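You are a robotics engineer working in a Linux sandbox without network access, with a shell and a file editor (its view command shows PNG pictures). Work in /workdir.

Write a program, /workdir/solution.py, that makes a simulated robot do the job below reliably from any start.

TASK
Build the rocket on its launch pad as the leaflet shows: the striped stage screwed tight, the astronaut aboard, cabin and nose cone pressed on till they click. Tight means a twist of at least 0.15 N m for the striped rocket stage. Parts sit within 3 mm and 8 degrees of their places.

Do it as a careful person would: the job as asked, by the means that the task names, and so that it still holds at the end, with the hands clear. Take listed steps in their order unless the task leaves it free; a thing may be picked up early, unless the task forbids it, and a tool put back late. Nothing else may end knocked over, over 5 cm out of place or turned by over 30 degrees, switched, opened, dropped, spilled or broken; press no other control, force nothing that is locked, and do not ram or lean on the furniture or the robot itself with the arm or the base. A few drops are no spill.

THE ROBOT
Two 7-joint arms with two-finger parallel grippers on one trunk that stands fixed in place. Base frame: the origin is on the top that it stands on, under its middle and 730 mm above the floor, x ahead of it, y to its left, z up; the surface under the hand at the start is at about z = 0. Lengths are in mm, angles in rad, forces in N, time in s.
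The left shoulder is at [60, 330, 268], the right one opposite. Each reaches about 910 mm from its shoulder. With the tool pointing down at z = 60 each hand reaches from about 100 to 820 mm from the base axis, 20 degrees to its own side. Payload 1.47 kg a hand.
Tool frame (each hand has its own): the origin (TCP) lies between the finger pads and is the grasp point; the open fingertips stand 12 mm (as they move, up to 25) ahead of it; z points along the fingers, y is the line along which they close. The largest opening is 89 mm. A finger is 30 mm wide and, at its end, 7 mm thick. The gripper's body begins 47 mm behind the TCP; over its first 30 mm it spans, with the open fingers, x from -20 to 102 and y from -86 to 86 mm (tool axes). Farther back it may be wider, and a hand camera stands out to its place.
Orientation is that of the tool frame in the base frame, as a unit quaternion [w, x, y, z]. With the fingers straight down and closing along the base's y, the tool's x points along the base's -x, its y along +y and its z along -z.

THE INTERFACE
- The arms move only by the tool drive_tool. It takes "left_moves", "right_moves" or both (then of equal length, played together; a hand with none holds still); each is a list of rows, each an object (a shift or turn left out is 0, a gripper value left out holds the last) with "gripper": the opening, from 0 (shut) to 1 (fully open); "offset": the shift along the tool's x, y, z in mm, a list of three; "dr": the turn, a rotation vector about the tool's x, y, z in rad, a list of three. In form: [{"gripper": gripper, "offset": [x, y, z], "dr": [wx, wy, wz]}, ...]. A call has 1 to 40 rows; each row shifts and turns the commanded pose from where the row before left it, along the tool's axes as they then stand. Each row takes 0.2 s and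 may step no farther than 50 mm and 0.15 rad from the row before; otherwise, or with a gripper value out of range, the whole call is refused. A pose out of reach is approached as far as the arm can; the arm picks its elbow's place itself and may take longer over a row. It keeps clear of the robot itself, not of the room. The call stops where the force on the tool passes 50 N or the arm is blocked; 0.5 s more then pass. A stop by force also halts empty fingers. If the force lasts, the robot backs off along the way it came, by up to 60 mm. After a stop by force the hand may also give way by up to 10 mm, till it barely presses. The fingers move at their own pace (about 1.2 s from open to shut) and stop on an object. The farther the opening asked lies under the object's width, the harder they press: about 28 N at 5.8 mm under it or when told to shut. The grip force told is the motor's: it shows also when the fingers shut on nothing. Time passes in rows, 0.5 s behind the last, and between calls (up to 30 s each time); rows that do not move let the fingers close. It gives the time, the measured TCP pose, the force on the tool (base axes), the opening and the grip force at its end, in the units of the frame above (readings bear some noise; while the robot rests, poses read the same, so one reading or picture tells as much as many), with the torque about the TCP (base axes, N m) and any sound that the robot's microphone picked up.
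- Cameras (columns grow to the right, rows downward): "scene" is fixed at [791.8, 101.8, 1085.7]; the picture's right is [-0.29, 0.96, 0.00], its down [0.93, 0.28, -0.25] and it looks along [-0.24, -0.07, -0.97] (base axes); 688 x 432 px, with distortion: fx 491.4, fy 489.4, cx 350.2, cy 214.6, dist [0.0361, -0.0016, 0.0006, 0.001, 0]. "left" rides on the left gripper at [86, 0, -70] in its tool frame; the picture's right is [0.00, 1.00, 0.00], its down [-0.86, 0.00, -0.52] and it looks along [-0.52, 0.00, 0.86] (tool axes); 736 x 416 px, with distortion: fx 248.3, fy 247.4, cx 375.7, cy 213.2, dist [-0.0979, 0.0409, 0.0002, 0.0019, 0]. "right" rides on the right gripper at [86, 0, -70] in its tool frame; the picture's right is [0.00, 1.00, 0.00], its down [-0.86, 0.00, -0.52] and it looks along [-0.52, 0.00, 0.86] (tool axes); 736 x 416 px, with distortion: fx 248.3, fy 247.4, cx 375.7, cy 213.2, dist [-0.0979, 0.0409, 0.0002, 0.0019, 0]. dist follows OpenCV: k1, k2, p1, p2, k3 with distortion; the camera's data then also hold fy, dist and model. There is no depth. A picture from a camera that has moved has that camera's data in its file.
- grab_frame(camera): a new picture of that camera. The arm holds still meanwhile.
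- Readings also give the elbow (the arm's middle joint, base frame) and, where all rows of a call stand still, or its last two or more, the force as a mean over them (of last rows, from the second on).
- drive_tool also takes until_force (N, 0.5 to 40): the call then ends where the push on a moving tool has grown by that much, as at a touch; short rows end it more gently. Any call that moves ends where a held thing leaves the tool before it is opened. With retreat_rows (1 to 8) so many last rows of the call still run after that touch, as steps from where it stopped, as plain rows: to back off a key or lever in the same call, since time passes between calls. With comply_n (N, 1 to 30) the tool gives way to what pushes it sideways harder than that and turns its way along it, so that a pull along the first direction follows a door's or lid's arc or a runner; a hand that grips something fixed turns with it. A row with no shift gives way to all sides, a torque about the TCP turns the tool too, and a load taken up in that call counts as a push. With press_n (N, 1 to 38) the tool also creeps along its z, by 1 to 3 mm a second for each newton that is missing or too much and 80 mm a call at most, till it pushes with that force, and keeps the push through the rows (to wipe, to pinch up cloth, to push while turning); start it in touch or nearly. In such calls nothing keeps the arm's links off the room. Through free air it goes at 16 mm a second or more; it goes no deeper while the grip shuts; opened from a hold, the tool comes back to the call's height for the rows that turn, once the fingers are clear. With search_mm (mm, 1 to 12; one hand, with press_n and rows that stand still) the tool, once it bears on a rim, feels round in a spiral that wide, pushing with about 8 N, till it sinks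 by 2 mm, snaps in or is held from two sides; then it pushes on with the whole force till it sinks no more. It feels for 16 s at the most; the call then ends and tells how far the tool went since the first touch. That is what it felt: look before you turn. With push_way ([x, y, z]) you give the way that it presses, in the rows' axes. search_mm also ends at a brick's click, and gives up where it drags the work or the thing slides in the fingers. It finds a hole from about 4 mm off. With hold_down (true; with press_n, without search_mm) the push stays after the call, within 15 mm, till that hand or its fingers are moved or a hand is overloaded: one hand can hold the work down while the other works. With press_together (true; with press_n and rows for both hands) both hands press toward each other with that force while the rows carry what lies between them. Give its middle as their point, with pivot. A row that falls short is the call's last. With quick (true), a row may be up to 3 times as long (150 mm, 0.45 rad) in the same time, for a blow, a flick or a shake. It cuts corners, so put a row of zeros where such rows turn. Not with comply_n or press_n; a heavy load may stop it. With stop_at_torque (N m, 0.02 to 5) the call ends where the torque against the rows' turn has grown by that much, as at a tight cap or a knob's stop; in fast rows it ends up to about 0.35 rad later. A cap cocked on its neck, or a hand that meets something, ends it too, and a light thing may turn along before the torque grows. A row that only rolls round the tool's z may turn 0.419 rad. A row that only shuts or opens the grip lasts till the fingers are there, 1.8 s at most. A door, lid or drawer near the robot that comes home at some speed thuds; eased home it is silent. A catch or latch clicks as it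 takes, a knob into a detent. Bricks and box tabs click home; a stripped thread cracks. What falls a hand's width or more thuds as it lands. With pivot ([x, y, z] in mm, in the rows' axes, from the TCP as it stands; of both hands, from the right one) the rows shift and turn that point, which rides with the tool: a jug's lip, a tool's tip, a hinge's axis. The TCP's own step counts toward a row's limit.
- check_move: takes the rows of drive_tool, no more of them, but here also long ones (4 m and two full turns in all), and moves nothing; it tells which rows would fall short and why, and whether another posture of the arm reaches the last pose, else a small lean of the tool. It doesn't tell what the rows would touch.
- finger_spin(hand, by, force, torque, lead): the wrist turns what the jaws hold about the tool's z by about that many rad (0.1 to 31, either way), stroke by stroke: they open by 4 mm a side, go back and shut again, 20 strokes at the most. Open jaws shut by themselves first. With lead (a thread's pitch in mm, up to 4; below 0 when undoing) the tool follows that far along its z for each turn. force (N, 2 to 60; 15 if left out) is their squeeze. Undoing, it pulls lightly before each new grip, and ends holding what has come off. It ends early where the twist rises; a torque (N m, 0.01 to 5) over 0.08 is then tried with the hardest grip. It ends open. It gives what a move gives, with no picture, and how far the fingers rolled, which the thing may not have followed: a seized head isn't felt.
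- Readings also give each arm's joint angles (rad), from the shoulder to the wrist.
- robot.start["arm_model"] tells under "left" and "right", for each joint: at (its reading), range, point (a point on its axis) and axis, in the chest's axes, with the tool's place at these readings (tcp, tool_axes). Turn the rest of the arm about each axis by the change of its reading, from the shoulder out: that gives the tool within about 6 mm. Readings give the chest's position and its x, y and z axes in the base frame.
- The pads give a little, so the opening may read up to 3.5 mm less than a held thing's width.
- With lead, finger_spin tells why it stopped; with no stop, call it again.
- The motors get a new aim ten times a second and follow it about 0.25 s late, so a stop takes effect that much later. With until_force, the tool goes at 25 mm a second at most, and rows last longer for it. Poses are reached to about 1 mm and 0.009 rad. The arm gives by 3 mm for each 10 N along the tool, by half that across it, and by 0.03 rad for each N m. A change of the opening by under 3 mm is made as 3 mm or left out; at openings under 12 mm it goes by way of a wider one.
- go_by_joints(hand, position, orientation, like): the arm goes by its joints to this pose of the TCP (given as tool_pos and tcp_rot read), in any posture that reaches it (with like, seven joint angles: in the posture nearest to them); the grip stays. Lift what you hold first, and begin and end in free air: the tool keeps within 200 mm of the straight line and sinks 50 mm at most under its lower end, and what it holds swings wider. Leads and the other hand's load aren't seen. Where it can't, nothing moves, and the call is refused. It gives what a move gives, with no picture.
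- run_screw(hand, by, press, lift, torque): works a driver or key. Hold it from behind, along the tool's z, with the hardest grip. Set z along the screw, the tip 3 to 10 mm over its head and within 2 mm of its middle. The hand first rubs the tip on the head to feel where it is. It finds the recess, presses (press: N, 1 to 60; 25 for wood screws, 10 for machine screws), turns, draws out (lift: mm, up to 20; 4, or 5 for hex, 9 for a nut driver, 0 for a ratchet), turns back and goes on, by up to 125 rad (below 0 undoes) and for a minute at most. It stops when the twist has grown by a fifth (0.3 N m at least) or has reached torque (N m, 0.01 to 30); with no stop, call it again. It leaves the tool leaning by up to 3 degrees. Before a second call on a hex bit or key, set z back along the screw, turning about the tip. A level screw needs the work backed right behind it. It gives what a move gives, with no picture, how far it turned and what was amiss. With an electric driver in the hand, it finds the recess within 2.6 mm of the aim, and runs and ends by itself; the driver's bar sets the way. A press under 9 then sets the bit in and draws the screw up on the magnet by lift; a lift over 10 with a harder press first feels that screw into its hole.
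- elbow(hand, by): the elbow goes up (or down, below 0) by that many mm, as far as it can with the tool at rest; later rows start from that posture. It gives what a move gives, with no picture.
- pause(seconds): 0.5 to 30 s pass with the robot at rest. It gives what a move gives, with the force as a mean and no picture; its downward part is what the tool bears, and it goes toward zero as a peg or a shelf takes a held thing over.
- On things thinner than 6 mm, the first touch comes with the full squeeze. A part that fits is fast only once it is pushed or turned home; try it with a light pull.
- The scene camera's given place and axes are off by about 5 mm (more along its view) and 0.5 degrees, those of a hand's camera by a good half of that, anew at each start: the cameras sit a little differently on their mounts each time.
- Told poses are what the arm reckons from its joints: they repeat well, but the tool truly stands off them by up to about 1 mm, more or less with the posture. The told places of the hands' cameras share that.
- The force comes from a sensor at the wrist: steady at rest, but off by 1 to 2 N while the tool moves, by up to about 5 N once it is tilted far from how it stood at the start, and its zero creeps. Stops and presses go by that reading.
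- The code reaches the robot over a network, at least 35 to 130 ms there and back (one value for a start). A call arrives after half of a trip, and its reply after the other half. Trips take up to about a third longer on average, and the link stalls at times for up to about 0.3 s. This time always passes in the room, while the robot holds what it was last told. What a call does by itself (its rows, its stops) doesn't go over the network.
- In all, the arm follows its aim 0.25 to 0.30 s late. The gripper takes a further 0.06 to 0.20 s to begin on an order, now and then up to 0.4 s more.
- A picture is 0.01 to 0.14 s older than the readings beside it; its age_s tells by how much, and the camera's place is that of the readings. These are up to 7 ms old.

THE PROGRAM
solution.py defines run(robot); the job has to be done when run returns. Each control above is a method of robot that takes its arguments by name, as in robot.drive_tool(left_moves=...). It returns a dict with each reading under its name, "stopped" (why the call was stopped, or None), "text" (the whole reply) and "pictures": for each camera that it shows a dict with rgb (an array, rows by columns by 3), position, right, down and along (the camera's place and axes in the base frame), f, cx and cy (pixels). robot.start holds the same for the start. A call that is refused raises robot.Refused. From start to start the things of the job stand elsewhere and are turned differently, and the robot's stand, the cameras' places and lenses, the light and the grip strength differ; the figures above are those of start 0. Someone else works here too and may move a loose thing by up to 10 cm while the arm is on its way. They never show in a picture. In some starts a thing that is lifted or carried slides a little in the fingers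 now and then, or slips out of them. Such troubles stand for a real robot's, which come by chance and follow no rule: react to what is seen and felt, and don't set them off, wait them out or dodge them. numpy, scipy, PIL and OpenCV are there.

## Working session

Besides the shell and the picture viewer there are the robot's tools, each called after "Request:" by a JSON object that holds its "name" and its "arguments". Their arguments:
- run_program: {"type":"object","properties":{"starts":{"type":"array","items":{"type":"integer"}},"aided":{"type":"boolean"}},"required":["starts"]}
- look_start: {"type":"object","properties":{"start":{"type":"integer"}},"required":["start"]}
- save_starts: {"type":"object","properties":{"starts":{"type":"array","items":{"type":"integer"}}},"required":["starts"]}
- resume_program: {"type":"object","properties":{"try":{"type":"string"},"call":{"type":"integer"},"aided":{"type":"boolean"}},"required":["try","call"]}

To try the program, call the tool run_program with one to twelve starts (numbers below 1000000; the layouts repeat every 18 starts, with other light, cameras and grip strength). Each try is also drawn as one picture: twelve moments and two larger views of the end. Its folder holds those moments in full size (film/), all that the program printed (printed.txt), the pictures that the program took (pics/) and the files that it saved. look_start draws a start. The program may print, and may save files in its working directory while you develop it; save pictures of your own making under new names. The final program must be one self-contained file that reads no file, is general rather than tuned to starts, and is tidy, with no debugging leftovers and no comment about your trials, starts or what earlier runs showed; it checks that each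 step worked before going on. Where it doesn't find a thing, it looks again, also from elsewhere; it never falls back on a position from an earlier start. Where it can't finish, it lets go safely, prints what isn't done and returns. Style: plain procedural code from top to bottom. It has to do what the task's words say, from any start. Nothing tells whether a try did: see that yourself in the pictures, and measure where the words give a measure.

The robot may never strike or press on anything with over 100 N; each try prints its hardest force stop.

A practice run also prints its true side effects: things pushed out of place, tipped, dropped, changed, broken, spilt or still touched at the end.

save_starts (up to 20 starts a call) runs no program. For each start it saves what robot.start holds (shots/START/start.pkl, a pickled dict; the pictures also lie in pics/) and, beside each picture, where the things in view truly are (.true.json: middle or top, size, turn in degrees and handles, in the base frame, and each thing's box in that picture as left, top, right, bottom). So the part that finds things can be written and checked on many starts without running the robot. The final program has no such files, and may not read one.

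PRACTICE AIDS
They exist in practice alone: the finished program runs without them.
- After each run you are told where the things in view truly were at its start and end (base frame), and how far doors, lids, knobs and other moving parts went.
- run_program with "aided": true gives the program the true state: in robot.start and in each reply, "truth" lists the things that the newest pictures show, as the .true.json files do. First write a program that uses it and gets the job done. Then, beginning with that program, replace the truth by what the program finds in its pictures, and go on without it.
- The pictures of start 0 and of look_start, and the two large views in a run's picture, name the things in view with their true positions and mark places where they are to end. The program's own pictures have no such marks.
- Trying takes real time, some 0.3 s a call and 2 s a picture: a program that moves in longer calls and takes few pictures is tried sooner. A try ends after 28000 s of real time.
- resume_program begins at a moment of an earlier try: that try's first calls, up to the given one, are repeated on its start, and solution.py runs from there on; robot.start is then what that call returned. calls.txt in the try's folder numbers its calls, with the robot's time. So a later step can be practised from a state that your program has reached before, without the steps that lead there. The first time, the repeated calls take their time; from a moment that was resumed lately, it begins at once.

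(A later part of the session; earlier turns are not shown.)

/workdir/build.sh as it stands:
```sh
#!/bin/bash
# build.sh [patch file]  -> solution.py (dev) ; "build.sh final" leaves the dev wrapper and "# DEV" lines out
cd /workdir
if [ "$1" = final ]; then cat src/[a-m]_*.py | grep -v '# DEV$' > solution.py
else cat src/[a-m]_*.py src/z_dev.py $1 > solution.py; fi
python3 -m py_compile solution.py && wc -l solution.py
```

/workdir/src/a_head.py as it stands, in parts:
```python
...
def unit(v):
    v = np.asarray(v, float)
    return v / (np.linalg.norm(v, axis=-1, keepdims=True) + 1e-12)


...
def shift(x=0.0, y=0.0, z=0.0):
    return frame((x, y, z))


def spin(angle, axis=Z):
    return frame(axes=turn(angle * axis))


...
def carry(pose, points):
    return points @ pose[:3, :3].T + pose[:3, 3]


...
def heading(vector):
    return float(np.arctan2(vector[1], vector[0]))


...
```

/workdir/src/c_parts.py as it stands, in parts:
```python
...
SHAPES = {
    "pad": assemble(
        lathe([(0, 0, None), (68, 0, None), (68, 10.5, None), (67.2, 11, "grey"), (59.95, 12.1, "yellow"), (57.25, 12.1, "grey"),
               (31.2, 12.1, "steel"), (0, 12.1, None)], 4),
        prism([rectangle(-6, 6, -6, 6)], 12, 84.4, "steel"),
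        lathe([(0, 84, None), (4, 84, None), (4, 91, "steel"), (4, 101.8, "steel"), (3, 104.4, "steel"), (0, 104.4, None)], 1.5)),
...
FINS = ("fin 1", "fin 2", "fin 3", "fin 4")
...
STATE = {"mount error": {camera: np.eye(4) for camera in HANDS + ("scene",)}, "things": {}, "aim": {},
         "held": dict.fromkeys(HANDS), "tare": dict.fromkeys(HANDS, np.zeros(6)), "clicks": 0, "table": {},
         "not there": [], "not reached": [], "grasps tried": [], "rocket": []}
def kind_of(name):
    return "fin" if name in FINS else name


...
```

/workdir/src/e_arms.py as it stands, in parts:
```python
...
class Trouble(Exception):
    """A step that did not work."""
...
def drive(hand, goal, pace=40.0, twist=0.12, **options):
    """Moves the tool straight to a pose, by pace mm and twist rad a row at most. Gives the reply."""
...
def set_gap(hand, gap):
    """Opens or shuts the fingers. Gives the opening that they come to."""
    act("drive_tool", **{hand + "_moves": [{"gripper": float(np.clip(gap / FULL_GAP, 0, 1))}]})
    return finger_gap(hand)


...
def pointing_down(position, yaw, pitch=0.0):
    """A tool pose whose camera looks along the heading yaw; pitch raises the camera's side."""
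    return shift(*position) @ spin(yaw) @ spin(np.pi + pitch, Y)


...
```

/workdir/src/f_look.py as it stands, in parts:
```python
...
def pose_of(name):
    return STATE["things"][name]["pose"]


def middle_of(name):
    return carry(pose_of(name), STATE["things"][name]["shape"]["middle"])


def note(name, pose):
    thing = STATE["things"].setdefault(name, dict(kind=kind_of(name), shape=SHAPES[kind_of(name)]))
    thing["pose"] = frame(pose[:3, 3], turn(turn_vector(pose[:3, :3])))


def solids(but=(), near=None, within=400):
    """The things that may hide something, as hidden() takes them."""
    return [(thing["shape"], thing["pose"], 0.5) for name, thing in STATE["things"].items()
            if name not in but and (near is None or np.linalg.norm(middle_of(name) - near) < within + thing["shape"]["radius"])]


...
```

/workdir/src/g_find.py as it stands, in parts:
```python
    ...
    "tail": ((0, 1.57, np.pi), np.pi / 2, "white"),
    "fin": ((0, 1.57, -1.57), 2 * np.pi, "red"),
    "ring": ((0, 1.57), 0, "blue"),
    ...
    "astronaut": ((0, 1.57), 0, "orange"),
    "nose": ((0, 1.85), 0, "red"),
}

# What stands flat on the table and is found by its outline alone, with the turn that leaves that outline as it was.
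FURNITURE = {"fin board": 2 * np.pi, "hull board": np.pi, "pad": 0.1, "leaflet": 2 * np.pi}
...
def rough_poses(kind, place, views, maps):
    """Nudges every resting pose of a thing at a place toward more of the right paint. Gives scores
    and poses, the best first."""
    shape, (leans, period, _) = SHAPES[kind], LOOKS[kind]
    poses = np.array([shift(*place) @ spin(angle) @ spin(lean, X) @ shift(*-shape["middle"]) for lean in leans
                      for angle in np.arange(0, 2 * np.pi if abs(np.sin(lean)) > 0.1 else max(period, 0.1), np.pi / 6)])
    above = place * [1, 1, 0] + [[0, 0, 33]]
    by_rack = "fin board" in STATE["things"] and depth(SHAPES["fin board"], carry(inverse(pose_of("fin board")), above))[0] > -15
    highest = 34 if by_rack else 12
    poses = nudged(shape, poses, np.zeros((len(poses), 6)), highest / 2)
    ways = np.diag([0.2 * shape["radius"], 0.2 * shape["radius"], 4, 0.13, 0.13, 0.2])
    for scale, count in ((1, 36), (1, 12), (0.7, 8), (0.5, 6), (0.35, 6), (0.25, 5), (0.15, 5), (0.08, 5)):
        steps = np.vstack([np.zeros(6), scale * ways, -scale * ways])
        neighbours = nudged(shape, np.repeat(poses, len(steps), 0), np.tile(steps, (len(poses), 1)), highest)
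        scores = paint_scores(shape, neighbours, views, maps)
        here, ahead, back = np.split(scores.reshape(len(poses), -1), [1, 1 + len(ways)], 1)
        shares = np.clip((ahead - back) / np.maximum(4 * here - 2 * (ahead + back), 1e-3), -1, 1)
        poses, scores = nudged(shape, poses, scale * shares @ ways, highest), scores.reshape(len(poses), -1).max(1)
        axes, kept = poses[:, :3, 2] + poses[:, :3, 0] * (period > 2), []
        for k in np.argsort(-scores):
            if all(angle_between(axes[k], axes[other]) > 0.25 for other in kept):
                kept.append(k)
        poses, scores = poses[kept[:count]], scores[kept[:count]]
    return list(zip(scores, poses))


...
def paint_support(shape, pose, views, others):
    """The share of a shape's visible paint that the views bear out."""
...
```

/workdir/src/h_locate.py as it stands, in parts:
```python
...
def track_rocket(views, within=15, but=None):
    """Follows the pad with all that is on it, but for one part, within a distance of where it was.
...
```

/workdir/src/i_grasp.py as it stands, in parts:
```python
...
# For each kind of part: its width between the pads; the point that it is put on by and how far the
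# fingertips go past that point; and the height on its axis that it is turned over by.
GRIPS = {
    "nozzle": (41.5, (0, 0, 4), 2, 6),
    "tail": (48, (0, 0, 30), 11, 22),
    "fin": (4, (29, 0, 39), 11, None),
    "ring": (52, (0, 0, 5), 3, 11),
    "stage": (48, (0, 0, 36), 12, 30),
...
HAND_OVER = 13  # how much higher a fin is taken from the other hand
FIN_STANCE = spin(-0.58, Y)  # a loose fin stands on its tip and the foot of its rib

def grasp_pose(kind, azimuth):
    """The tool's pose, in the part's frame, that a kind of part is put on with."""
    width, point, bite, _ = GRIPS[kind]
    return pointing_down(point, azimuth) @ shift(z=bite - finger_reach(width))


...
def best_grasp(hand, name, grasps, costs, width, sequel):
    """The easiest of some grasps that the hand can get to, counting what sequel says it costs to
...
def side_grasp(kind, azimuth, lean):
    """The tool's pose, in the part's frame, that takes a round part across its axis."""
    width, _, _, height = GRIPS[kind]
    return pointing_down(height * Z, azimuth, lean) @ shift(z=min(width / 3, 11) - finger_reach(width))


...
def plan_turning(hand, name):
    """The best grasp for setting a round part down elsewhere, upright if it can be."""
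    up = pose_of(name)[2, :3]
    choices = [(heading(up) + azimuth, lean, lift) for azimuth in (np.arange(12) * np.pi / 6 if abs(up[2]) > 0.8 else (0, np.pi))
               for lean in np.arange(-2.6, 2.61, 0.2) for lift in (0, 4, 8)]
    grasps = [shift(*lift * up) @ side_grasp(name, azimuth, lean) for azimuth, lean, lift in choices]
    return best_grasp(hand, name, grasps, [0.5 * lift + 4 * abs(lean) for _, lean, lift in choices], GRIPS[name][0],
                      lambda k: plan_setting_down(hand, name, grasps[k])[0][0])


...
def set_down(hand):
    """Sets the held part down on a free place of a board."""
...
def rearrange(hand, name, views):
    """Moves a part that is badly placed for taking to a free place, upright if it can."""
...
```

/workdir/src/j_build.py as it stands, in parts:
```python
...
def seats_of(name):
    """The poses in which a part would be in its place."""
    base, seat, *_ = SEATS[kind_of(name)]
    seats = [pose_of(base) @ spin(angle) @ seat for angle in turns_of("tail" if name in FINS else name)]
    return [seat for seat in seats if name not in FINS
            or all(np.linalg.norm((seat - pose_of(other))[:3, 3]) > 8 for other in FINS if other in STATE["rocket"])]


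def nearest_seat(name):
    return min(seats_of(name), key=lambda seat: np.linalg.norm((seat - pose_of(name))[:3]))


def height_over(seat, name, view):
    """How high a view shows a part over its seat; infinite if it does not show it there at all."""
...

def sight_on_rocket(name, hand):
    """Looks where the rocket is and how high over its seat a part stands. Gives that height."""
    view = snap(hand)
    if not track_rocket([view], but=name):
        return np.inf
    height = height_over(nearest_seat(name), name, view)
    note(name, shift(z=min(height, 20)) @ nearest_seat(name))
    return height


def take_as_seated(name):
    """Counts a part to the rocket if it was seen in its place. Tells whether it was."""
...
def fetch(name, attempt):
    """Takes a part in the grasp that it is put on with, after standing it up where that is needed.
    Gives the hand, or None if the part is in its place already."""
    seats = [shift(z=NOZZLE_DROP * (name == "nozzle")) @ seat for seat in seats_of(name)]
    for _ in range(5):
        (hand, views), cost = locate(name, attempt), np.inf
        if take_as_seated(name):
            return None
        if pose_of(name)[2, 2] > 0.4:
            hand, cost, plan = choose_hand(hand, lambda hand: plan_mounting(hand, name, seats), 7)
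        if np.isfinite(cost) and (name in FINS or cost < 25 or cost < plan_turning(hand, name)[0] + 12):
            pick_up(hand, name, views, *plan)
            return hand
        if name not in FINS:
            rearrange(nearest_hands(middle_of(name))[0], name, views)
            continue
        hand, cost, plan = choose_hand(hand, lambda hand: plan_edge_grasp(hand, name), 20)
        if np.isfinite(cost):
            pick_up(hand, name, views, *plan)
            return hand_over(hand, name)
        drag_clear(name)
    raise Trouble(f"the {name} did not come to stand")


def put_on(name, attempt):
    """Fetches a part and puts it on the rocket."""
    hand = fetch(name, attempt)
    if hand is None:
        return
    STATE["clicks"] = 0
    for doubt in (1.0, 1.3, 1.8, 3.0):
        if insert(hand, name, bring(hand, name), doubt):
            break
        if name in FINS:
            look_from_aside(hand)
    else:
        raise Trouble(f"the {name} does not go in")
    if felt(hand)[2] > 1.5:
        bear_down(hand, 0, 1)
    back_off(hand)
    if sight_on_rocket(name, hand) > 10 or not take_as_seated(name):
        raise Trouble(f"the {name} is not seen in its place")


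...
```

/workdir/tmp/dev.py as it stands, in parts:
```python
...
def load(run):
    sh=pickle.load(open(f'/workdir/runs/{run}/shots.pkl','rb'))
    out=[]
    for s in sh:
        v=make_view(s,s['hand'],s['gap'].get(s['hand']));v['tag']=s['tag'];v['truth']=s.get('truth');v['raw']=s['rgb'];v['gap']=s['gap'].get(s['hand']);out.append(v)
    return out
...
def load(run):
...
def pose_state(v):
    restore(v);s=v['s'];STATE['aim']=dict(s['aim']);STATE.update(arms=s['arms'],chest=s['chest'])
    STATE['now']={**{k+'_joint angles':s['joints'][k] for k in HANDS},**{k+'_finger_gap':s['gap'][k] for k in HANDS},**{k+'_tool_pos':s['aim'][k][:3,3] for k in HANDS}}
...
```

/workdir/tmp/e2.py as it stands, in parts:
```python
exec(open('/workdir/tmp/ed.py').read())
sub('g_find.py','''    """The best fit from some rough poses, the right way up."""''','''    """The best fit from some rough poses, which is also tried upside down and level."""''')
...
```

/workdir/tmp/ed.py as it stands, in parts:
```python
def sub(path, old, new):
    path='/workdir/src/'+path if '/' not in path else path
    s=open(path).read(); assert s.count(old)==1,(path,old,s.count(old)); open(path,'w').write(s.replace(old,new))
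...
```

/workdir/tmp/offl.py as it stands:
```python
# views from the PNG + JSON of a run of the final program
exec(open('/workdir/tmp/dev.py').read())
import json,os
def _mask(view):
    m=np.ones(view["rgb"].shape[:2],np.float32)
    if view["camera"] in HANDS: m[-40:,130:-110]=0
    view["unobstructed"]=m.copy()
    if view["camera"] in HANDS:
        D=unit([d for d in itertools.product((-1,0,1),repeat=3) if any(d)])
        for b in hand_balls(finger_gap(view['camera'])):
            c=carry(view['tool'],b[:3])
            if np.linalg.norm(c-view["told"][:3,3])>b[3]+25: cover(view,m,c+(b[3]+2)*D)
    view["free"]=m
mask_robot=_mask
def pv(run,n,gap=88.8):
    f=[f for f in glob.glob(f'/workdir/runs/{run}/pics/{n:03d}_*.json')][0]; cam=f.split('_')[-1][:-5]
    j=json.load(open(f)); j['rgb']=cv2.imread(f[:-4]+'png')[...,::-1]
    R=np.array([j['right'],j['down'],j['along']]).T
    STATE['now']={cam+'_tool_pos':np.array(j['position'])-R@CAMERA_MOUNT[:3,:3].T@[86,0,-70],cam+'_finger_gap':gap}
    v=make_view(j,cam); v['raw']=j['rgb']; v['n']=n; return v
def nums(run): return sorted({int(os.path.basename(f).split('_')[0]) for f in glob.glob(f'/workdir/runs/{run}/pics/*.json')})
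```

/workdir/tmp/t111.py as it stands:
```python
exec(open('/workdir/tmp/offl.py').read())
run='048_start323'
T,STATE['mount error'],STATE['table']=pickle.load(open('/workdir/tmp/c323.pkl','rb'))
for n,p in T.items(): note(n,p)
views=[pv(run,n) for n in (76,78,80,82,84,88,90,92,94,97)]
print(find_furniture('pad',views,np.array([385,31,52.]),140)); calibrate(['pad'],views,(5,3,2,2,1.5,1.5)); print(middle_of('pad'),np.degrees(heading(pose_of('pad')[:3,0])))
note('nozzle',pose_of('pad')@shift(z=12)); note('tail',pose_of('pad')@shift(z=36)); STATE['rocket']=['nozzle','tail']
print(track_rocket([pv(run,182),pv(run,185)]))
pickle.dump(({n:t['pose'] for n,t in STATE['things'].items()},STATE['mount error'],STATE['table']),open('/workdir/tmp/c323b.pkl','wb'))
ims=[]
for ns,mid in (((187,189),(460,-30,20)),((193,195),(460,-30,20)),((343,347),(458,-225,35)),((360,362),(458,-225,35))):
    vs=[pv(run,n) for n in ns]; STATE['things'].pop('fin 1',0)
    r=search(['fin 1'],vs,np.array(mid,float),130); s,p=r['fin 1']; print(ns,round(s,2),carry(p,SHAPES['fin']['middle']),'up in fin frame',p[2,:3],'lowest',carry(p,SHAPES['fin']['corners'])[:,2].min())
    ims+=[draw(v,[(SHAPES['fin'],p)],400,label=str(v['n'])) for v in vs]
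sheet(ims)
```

View /workdir/tmp/a.png

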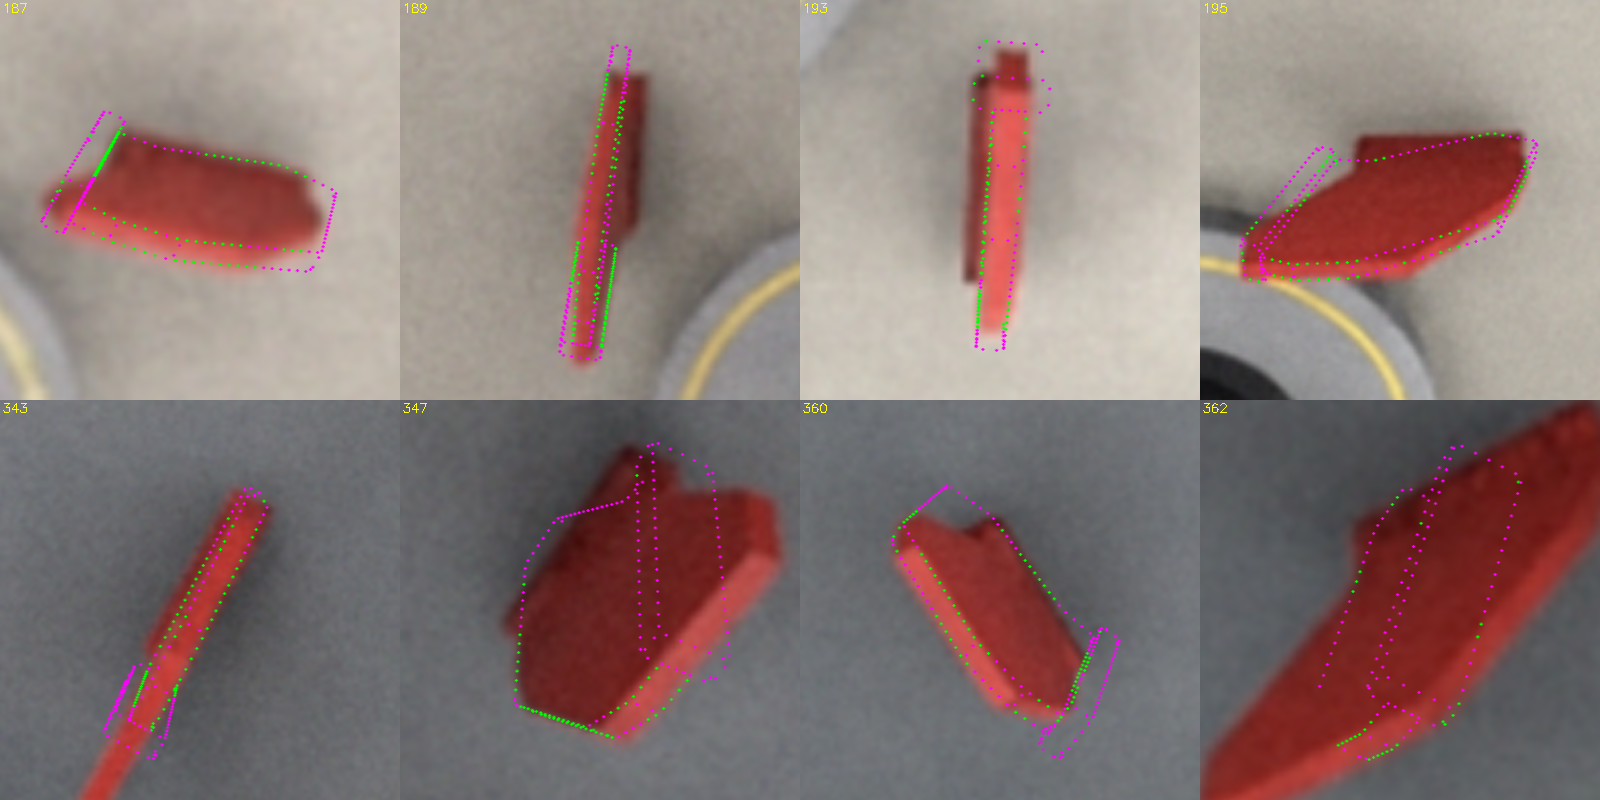

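```bash
cd /workdir; cat tmp/ed.py; python3 - <<'E'
exec(open('tmp/ed.py').read())
def rep(p,a,b):
    s=open(p).read(); assert s.count(a)==1,(p,a,s.count(a)); open(p,'w').write(s.replace(a,b))
g='src/g_find.py'
rep(g,'''    "fin": ((0, 1.57, -1.57), 2 * np.pi, "red"),''','''    "fin": ((1.57, -1.57), 2 * np.pi, "red"),''')
rep(g,'''    "nose": ((0, 1.85), 0, "red"),
}
''','''    "nose": ((0, 1.85), 0, "red"),
}
FIN_TIPS = (0, -0.58, -1.57, 1.57, 2.35)  # how far a fin is tipped in its own plane when it stands on an edge
''')
rep(g,'''    poses = np.array([shift(*place) @ spin(angle) @ spin(lean, X) @ shift(*-shape["middle"]) for lean in leans
                      for angle in np.arange(0, 2 * np.pi if abs(np.sin(lean)) > 0.1 else max(period, 0.1), np.pi / 6)])
''','''    rests = [spin(lean, X) for lean in leans] + [spin(tip, Y) for tip in FIN_TIPS if kind == "fin"]
    poses = np.array([shift(*place) @ spin(angle) @ rest @ shift(*-shape["middle"]) for rest in rests
                      for angle in np.arange(0, 2 * np.pi if abs(rest[2, 2]) < 0.99 else max(period, 0.1), np.pi / 6)])
''')
rep(g,'''axes, kept = poses[:, :3, 2] + poses[:, :3, 0] * (period > 2), []''','''axes, kept = np.hstack([poses[:, :3, 2], poses[:, :3, 0] * (period > 2)]), []''')
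i='src/i_grasp.py'
rep(i,"and the height on its axis that it is turned over by.","and the point that it is turned over by.")
s=open(i).read()
import re
s=s.replace('(29, 0, 39), 11, None)','(29, 0, 39), 11, (26, 0, 30))')
s=re.sub(r'(\(0, 0, \d+\), \d+, )(\d+)\),',r'\1(0, 0, \2)),',s)
open(i,'w').write(s)
rep(i,'''    """The tool's pose, in the part's frame, that takes a round part across its axis."""
    width, _, _, height = GRIPS[kind]
    return pointing_down(height * Z, azimuth, lean)''','''    """The tool's pose, in the part's frame, that takes a round part across its axis or a fin by its faces."""
    width, _, _, point = GRIPS[kind]
    return pointing_down(point, azimuth, lean)''')
rep(i,'''    """The best grasp for setting a round part down elsewhere, upright if it can be."""
    up = pose_of(name)[2, :3]
    choices = [(heading(up) + azimuth, lean, lift) for azimuth in (np.arange(12) * np.pi / 6 if abs(up[2]) > 0.8 else (0, np.pi))
               for lean in np.arange(-2.6, 2.61, 0.2) for lift in (0, 4, 8)]
    grasps = [shift(*lift * up) @ side_grasp(name, azimuth, lean) for azimuth, lean, lift in choices]
    return best_grasp(hand, name, grasps, [0.5 * lift + 4 * abs(lean) for _, lean, lift in choices], GRIPS[name][0],
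''','''    """The best grasp for setting a part down elsewhere, upright if it can be."""
    kind, up = kind_of(name), pose_of(name)[2, :3]
    azimuths = (0, np.pi) if name in FINS else heading(up) + np.arange(0, 2 * np.pi, np.pi / 6 if abs(up[2]) > 0.8 else np.pi)
    choices = list(itertools.product(azimuths, np.arange(-2.6, 2.61, 0.2), (0, 4, 8)))
    grasps = [shift(*lift * up) @ side_grasp(kind, azimuth, lean) for azimuth, lean, lift in choices]
    return best_grasp(hand, name, grasps, [0.5 * lift + 4 * abs(lean) for _, lean, lift in choices], GRIPS[kind][0],
''')
rep(i,"FIN_STANCE = spin(-0.58, Y)","FIN_STANCE = spin(FIN_TIPS[1], Y)")
j='src/j_build.py'
rep(j,'''        if name not in FINS:
            rearrange(nearest''','''        if name not in FINS or abs(pose_of(name)[2, 1]) < 0.5:
            rearrange(nearest''')
E
sed -n 5,22p src/i_grasp.py; python3 -c "
import numpy as np; print(np.arange(0,2*np.pi,np.pi/6).shape, np.arange(0,2*np.pi,np.pi))"
sed -i 's/^pickle.dump.*c323b.*$//' tmp/t111.py; time OMP_NUM_THREADS=1 python3 tmp/t111.py
cat > tmp/t112.py <<'E'
exec(open('/workdir/tmp/dev.py').read())
run=sys.argv[1]; sh=load(run); out=[]
for k,v in enumerate(sh):
    f,name=v['tag'].split(':')
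    if f in ('put_on','screw_tight') :
        pose_state(v); import io,contextlib
        with contextlib.redirect_stdout(io.StringIO()):
            if not track_rocket([v],but=name): continue
            seat=nearest_seat(name); h=height_over(seat,name,v)
        others=solids([name],seat[:3,3],150)
        p=shift(z=min(h,20))@seat
        out.append(f"{name[:5]}:{paint_support(SHAPES[kind_of(name)],p,[v],others):.2f}"+('' if h<9 else f'(h{h:.0f})'))
print(run,' '.join(out))
E
ls -d runs/0{40,39,43,25,32,29}_start* | sed 's/runs.//' | xargs -P2 -n1 env OMP_NUM_THREADS=1 python3 tmp/t112.py 2>&1 | cut -c1-330
```

```text
def sub(path, old, new):
    path='/workdir/src/'+path if '/' not in path else path
    s=open(path).read(); assert s.count(old)==1,(path,old,s.count(old)); open(path,'w').write(s.replace(old,new))
def between_marks(path, a, b, new):
    path='/workdir/src/'+path
    s=open(path).read(); i=s.index(a); j=s.index(b,i) if b else len(s); open(path,'w').write(s[:i]+new+s[j:])
# For each kind of part: its width between the pads; the point that it is put on by and how far the
# fingertips go past that point; and the point that it is turned over by.
GRIPS = {
    "nozzle": (41.5, (0, 0, 4), 2, (0, 0, 6)),
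    "tail": (48, (0, 0, 30), 11, (0, 0, 22)),
    "fin": (4, (29, 0, 39), 11, (26, 0, 30)),
    "ring": (52, (0, 0, 5), 3, (0, 0, 11)),
    "stage": (48, (0, 0, 36), 12, (0, 0, 30)),
    "cabin": (48, (0, 0, 24), 11, (0, 0, 20)),
    "astronaut": (16, (0, 0, 37), 6, (0, 0, 19)),
    "nose": (55, (0, 0, 13), 8, (0, 0, 12)),
}
APPROACH = 45
LYING = {"nose": 2.0, "nozzle": 1.97}  # how far the axis of a lying cone is from upright
FIN_SPAN = 45  # from the back of a fin's rib to its outer edge
HAND_OVER = 13  # how much higher a fin is taken from the other hand
FIN_STANCE = spin(FIN_TIPS[1], Y)  # a loose fin stands on its tip and the foot of its rib

(12,) [0.         3.14159265]
True
[388.72  31.36  53.04] 12.211373242247227
   track [0.63 0.63 0.62] [ 0.17 -0.29  0.78] yaw -0.7
True
(187, 189) 0.52 [457.56 -40.42  22.81] up in fin frame [ 1.   -0.01 -0.03] lowest -0.604106080616555
(193, 195) 0.6 [457.28 -39.25  23.49] up in fin frame [ 1.   -0.   -0.01] lowest 0.7816902543065335
(343, 347) 0.5 [ 455.99 -216.41   36.13] up in fin frame [ 1.  0. -0.] lowest 13.592753176996304
(360, 362) 0.46 [ 456.11 -215.4    34.75] up in fin frame [ 1.   -0.02  0.03] lowest 11.977416116795485
025_start31 nozzl:0.95 tail:0.68 fin 1:0.43 fin 2:0.45 fin 3:0.56 fin 4:0.64 ring:0.96 stage:0.80 stage:0.14 stage:0.14 stage:0.15 stage:0.15 stage:0.15 stage:0.97 cabin:0.96 astro:0.77 nose:0.99
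025_start30 nozzl:0.98 tail:0.51 fin 1:0.89 fin 2:0.46 fin 3:0.45 fin 4:0.87 ring:0.99 stage:0.71 stage:0.19 stage:0.17 stage:0.18 stage:0.18 stage:0.18 stage:0.87 cabin:0.96 astro:0.66 nose:0.99
025_start32 nozzl:0.96 tail:0.59 fin 1:0.45 fin 2:0.45 fin 3:0.56 fin 4:0.57 ring:0.96 stage:0.68 stage:0.10 stage:0.10 stage:0.09 stage:0.09 stage:0.09 stage:0.94 cabin:0.97 astro:0.71 nose:0.99
025_start33 nozzl:0.96 tail:0.75 fin 1:0.56 fin 2:0.56 fin 3:0.56 fin 4:0.56 ring:0.97 stage:0.79 stage:0.37 stage:0.35 stage:0.35 stage:0.37 stage:0.39 stage:0.90 cabin:0.96 astro:0.72 nose:0.99
025_start35 nozzl:0.96 tail:0.53 fin 1:0.56 fin 2:0.56 fin 3:0.56 fin 4:0.75 ring:0.97 stage:0.75 stage:0.16 stage:0.12 stage:0.11 stage:0.11 stage:0.10 stage:0.91 cabin:0.95 astro:0.77 nose:0.99
025_start34 nozzl:0.95 tail:0.65 fin 1:0.75 fin 2:0.75 fin 3:0.75 fin 4:0.75 ring:0.98 stage:0.77 stage:0.11 stage:0.13 stage:0.15 stage:0.14 stage:0.15 stage:0.83 cabin:0.96 astro:0.74 nose:0.99
025_start65 nozzl:0.96 tail:0.64 fin 1:0.56 fin 2:0.75 fin 3:0.45 fin 4:0.89 ring:0.99 stage:0.75 stage:0.16 stage:0.17 stage:0.17 stage:0.16 stage:0.17 stage:0.79 cabin:0.97 astro:0.73 nose:0.99
025_start37 nozzl:0.96 tail:0.64 fin 1:0.68 fin 2:0.64 fin 3:0.85 fin 4:0.80 ring:0.95 stage:0.79 stage:0.14 stage:0.12 stage:0.12 stage:0.12 stage:0.12 stage:0.97 cabin:0.95 astro:0.75 nose:0.99
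029_start36 nozzl:0.98 tail:0.69 fin 1:0.78 fin 2:0.58 fin 3:0.45 fin 4:0.46 ring:0.96 stage:0.76 stage:0.18 stage:0.19 stage:0.16 stage:0.26 stage:0.22 stage:0.84 cabin:0.97 astro:0.77
029_start38 nozzl:0.96 tail:0.78 fin 1:0.88 fin 2:0.56 fin 3:0.56 fin 4:0.45 ring:0.98 stage:0.71 stage:0.16 stage:0.14 stage:0.11 stage:0.10 stage:0.12 stage:0.95 cabin:0.96 astro:0.73 nose:0.99
029_start39 tail:0.67 fin 1:0.45 fin 2:0.45 fin 3:0.88 fin 4:0.56 ring:0.98 stage:0.80 stage:0.19 stage:0.18 stage:0.20 stage:0.20 stage:0.18 stage:0.98 cabin:0.97 astro:0.76 nose:0.99
029_start40 nozzl:0.96 tail:0.61 fin 1:0.77 fin 2:0.45 fin 3:0.67 fin 4:0.88 ring:0.98 stage:0.84 stage:0.12 stage:0.12 stage:0.11 stage:0.12 stage:0.11 stage:0.94 cabin:0.97 astro:0.81 nose:0.99
029_start41 nozzl:0.97 tail:0.68 fin 1:0.75 fin 2:0.56 fin 3:0.56 fin 4:0.75
032_start38 nozzl:0.95 tail:0.62 fin 1:0.87
032_start40 nozzl:0.96 tail:0.69 fin 1:0.81 fin 2:0.56 fin 3:0.79 fin 4:0.88
032_start36 nozzl:0.92 tail:0.71 fin 1:0.54 fin 2:0.75 fin 3:0.47 fin 4:0.73 ring:0.98 stage:0.75 stage:0.19 stage:0.21 stage:0.20 stage:0.24 stage:0.24 stage:0.89 cabin:0.97 astro:0.76 nose:0.99
032_start43 nozzl:0.97 tail:0.59 fin 1:0.56 fin 2:0.86 fin 3:0.75 fin 4:0.45 ring:0.98
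032_start41 nozzl:0.97 tail:0.70 fin 1:0.56 fin 2:0.75 fin 3:0.60 fin 4:0.56 stage:0.66 stage:0.15 stage:0.14 stage:0.13 stage:0.12 stage:0.13 stage:0.96 cabin:0.97 astro:0.74 nose:0.99
039_start103 
039_start229 
039_start232 
039_start250 
039_start266 
032_start46 nozzl:0.97 tail:0.77 fin 1:0.89 fin 2:0.86 fin 3:0.56 fin 4:0.56 ring:0.97 stage:0.88 stage:0.18 stage:0.17 stage:0.16 stage:0.17 stage:0.18 stage:0.98 cabin:0.96
039_start271 
040_start103 nozzl:0.93 tail:0.41 fin 1:0.65 fin 2:0.45 fin 3:0.45 fin 4:0.59 ring:0.98 stage:0.37 stage:0.15 stage:0.16 stage:0.15 stage:0.18 stage:0.16 stage:0.69 cabin:0.96 astro:0.41 nose:0.99
040_start104 nozzl:0.96 tail:0.61 fin 1:0.75 fin 2:0.56 fin 3:0.75 fin 4:0.75 ring:0.95 stage:0.64 stage:0.09 stage:0.09 stage:0.09 stage:0.09 stage:0.10 stage:0.97 cabin:0.95 astro:0.67 nose:0.99
040_start209 nozzl:0.98 tail:0.71 fin 1:0.86 fin 2:0.89 fin 3:0.46 fin 4:0.69 ring:0.97 stage:0.73 stage:0.21 stage:0.23 stage:0.19 stage:0.21 stage:0.21 stage:0.97 cabin:0.95 astro:0.74 nose:0.99
040_start210 nozzl:0.97 tail:0.57 fin 1:0.75 fin 2:0.56 fin 3:0.44 fin 4:0.75 ring:0.97 stage:0.63 stage:0.22 stage:0.21 stage:0.22 stage:0.23 stage:0.22 stage:0.94 cabin:0.92 astro:0.74 nose:0.99
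040_start250 nozzl:0.96 tail:0.55 fin 1:0.65 fin 2:0.45 fin 3:0.46 fin 4:0.49 ring:0.97 stage:0.74 stage:0.19 stage:0.22 stage:0.19 stage:0.18 stage:0.16 stage:0.86 cabin:0.95 astro:0.75 nose:0.99
040_start33 nozzl:0.96 tail:0.56 fin 1:0.56 fin 2:0.56 fin 3:0.56 fin 4:0.59 ring:0.98 stage:0.79 stage:0.36 stage:0.40 stage:0.38 stage:0.40 stage:0.37 stage:0.89 cabin:0.96 astro:0.70 nose:0.99
043_start303 nozzl:0.98 tail:0.71 fin 1:0.56 fin 2:0.74 fin 3:0.56 fin 4:0.75
043_start307 nozzl:0.95 tail:0.91 fin 1:0.56 fin 2:0.56 fin 3:0.56 fin 4:0.90
real	0m9.781s
user	0m9.597s
sys	0m0.204s
```

View /workdir/tmp/a.png

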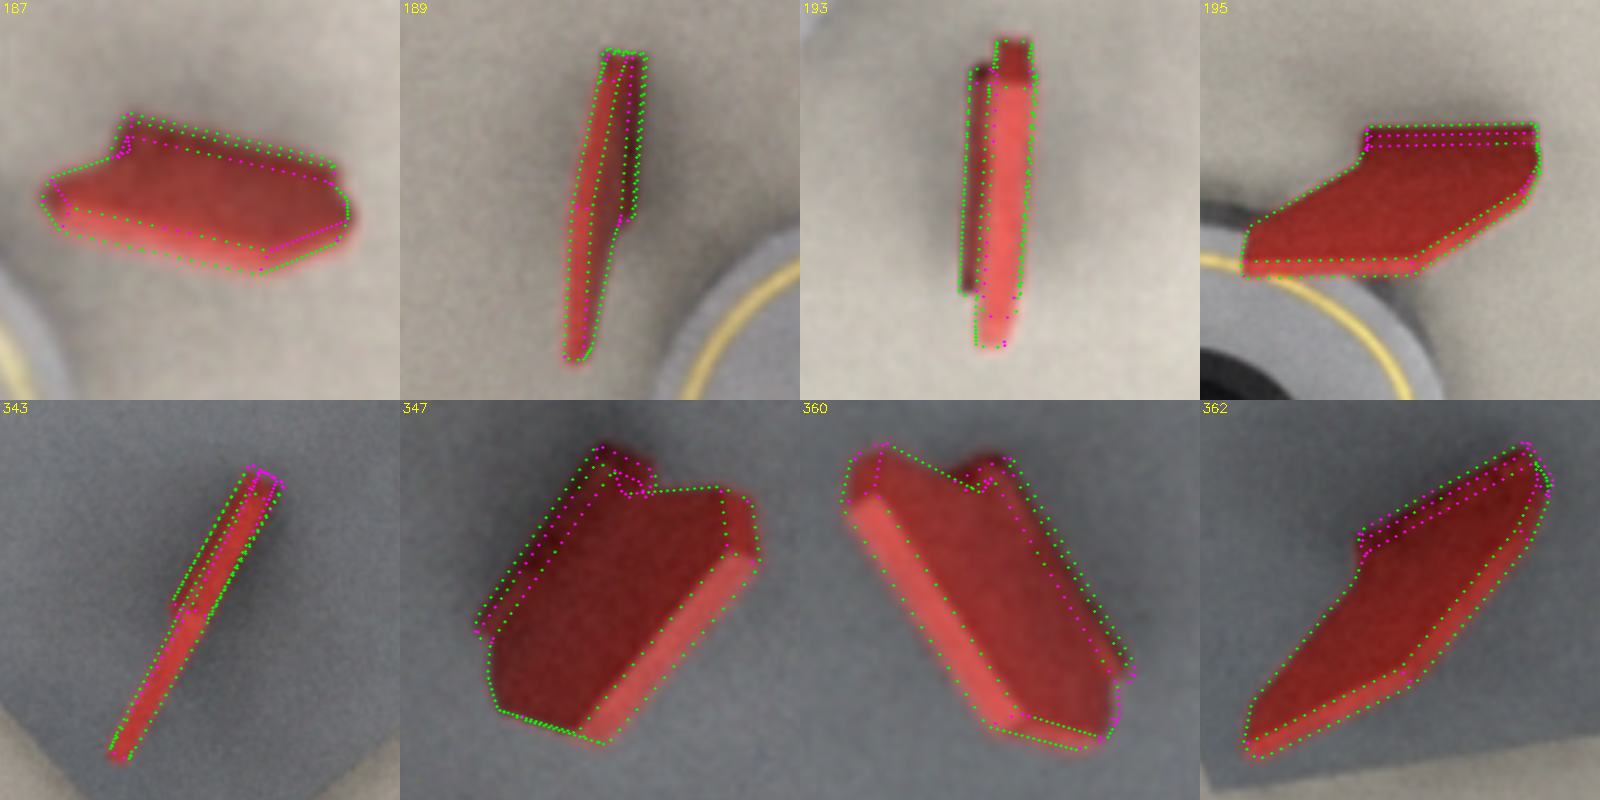

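```bash
cd /workdir; python3 - <<'E'
exec(open('tmp/ed.py').read())
sub('j_build.py','''def sight_on_rocket(name, hand):
    """Looks where the rocket is and how high over its seat a part stands. Gives that height."""
''','''def sight_on_rocket(name, hand, paint=0.0):
    """Looks where the rocket is and how high over its seat a part stands. Gives that height;
    infinite if less than the asked share of the part's paint shows there."""
''')
sub('j_build.py','''    note(name, shift(z=min(height, 20)) @ nearest_seat(name))
    return height
''','''    note(name, shift(z=min(height, 20)) @ nearest_seat(name))
    shown = paint_support(SHAPES[kind_of(name)], pose_of(name), [view], solids([name], middle_of(name), 150))
    print('   paint shown', round(shown, 2))  # DEV
    return height if shown >= paint else np.inf
''')
sub('j_build.py','if sight_on_rocket(name, hand) > 10 or not take_as_seated(name):','if sight_on_rocket(name, hand, 0.15) > 10 or not take_as_seated(name):')
E
cat > tmp/t113.py <<'E'
exec(open('/workdir/tmp/offl.py').read())
run='048_start323'
T,STATE['mount error'],STATE['table']=pickle.load(open('/workdir/tmp/c323b.pkl','rb'))
for n,p in T.items(): note(n,p)
STATE['rocket']=['nozzle','tail']
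for name,n in zip(FINS,(388,416,445,481)):
    v=pv(run,n,20); snap=lambda h:v
    seats=seats_of(name); note(name,min(seats,key=lambda s:np.linalg.norm((carry(s,np.array([29,0,39.]))-v['tool'][:3,3])[:2])))
    print(name,n,'height',sight_on_rocket(name,v['camera'],.15))
E
OMP_NUM_THREADS=1 python3 tmp/t113.py
cat > tmp/stance.py <<'E'
STOP_AT = 7
_PLAN = {'fin 1': ['back'], 'fin 2': ['beside'], 'fin 3': ['back'], 'fin 4': ['slip']} if 'start303' in os.getcwd() else {}
_plan_mounting = plan_mounting
def plan_mounting(hand, name, seats):
    how = (_PLAN.get(name) or [''])[0]
    if how == 'back':
        grasps = [shift(z=8) @ side_grasp('fin', a, l) for a, l in ((0, 0.6), (np.pi, -0.6))]
        return best_grasp(hand, name, grasps, np.zeros(2), 4, lambda k: 0)
    if how == 'beside':
        return best_grasp(hand, name, [grasp_pose('fin', np.pi)], np.zeros(1), 4, lambda k: 0)
    return _plan_mounting(hand, name, seats)
_bring = bring
def bring(hand, name):
    global FIN_STANCE
    how = _PLAN[name].pop(0) if _PLAN.get(name) else ''
    if how == 'back':
        keep, FIN_STANCE = FIN_STANCE, spin(-1.57, Y)
        try: set_down(hand)
        finally: FIN_STANCE = keep
        STATE['things'][name]['fallen'] = True
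        raise Trouble('staged: on its back')
    if how == 'slip':
        aim = STATE['aim'][hand]
        drive(hand, shift(z=50) @ aim); drive(hand, shift(*(0.55 * (middle_of('pad') - aim[:3, 3]) * [1, 1, 0] + 30 * Z)) @ aim)
        STATE['robot'].drive_tool(**{hand + '_moves': [{'gripper': 13 / 89}]}); set_gap(hand, 0)
    goal = _bring(hand, name)
    if how == 'beside':
        out = unit((goal[:3, 3] - middle_of('pad')) * [1, 1, 0]); print('STAGED beside the slot')
        return shift(*16 * out) @ goal
    return goal
E
bash build.sh tmp/stance.py
```

```text
   track [0.32 0.63 0.62] [-4.91 -0.17 -0.56] yaw 1.0
   over seat [0.39 0.39] [0.82 1.11]
   paint shown 0.0
fin 1 388 height inf
   track [0.62 0.61 0.61] [ 0.7  -0.03  0.76] yaw 0.5
   over seat [0.52 0.52] [0.62 0.92]
   paint shown 0.55
fin 2 416 height 0.6171936956012942
   track [0.6  0.59 0.58] [-0.3 -0.6 -0.1] yaw 0.1
   over seat [0.52 0.52] [-0.24 -0.24]
   paint shown 0.46
fin 3 445 height -0.23983296611801563
   track [0.58 0.57 0.56] [ 0.13 -0.46 -0.04] yaw -0.0
   over seat [0.52 0.52] [0.05 0.05]
   paint shown 0.65
fin 4 481 height 0.05358660206386645
2331 solution.py
```

Request:
{"name": "resume_program", "arguments": {"try": "043_start303", "call": 99, "aided": true}}

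```text
start 303: the program ran to its end; ended at 690 s after 311 calls; force stops 0; side effects: none; picture: runs/049_start303/film.png
truly, at the start (base frame, mm): launch pad middle [436.0, 56.0, 52.0], turned -148.0 degrees; rocket nozzle middle [356.0, -307.0, 24.0], turned -95.0 degrees; slotted tail section middle [434.0, -221.0, 34.0], turned 48.0 degrees; locking ring middle [468.0, -370.0, 14.0], turned 161.0 degrees; rocket fin middle [554.0, 330.0, 43.0], turned 87.0 degrees; rocket fin middle [504.0, 332.0, 43.0], turned 87.0 degrees; rocket fin middle [454.0, 335.0, 43.0], turned 87.0 degrees; rocket fin middle [404.0, 337.0, 43.0], turned 87.0 degrees; astronaut figure middle [638.0, 118.0, 23.0], turned -33.0 degrees; striped rocket stage middle [576.0, -56.0, 24.0], turned -18.0 degrees; rocket cabin middle [605.0, 522.0, 28.0], turned -101.0 degrees; nose cone middle [465.0, 545.0, 23.0], turned 0.0 degrees; hull board middle [480.0, -240.0, 6.0], turned 89.0 degrees; toy rocket leaflet middle [190.0, 42.0, 133.0], turned 89.0 degrees; fin board middle [492.0, 394.0, 17.0], turned 87.0 degrees
truly, at the end (base frame, mm): launch pad middle [436.0, 56.0, 52.0], turned -148.0 degrees; rocket nozzle middle [437.0, 55.0, 24.0], turned -53.0 degrees; slotted tail section middle [437.0, 56.0, 58.0], turned 32.0 degrees; locking ring middle [468.0, -370.0, 14.0], turned 161.0 degrees; rocket fin middle [406.0, 36.0, 49.0], turned -147.0 degrees; rocket fin middle [477.0, 81.0, 41.0], turned 33.0 degrees; rocket fin middle [456.0, 26.0, 49.0], turned -58.0 degrees; rocket fin middle [418.0, 86.0, 49.0], turned 123.0 degrees; astronaut figure middle [638.0, 118.0, 23.0], turned -33.0 degrees; striped rocket stage middle [576.0, -56.0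, 24.0], turned -18.0 degrees; rocket cabin middle [605.0, 522.0, 28.0], turned -102.0 degrees; nose cone middle [461.0, 547.0, 22.0], turned -2.0 degrees; toy rocket leaflet middle [190.0, 42.0, 133.0], turned 89.0 degrees; fin board middle [492.0, 394.0, 17.0], turned 87.0 degrees; hull board middle [480.0, -240.0, 6.0], turned 89.0 degrees
resumed /workdir/ckpt/208.3_400_438.pkl 0.6000000000000227
TRUTH moved nose cone [465. 545.  23.] [461. 547.  22.] at 235.1 step fin 1
TRUTH slid fin 1 [0.8 0.1 6.4] dtilt -3.0
put_on fin 1: staged: on its back
STAGED beside the slot
put_on fin 3: the fin 3 slipped out of the left hand
put_on fin 3: the fin 3 slipped out of the left hand
put_on fin 3: staged: on its back
put_on fin 4: the fin 4 slipped out of the left hand
dev stop
Not done: put_on ring, put_on stage, screw_tight stage, put_on cabin, press_home cabin, put_on astronaut, put_on nose, press_home nose
real 626 cpu 56 MB 273 pictures 74 sim 689.9
```

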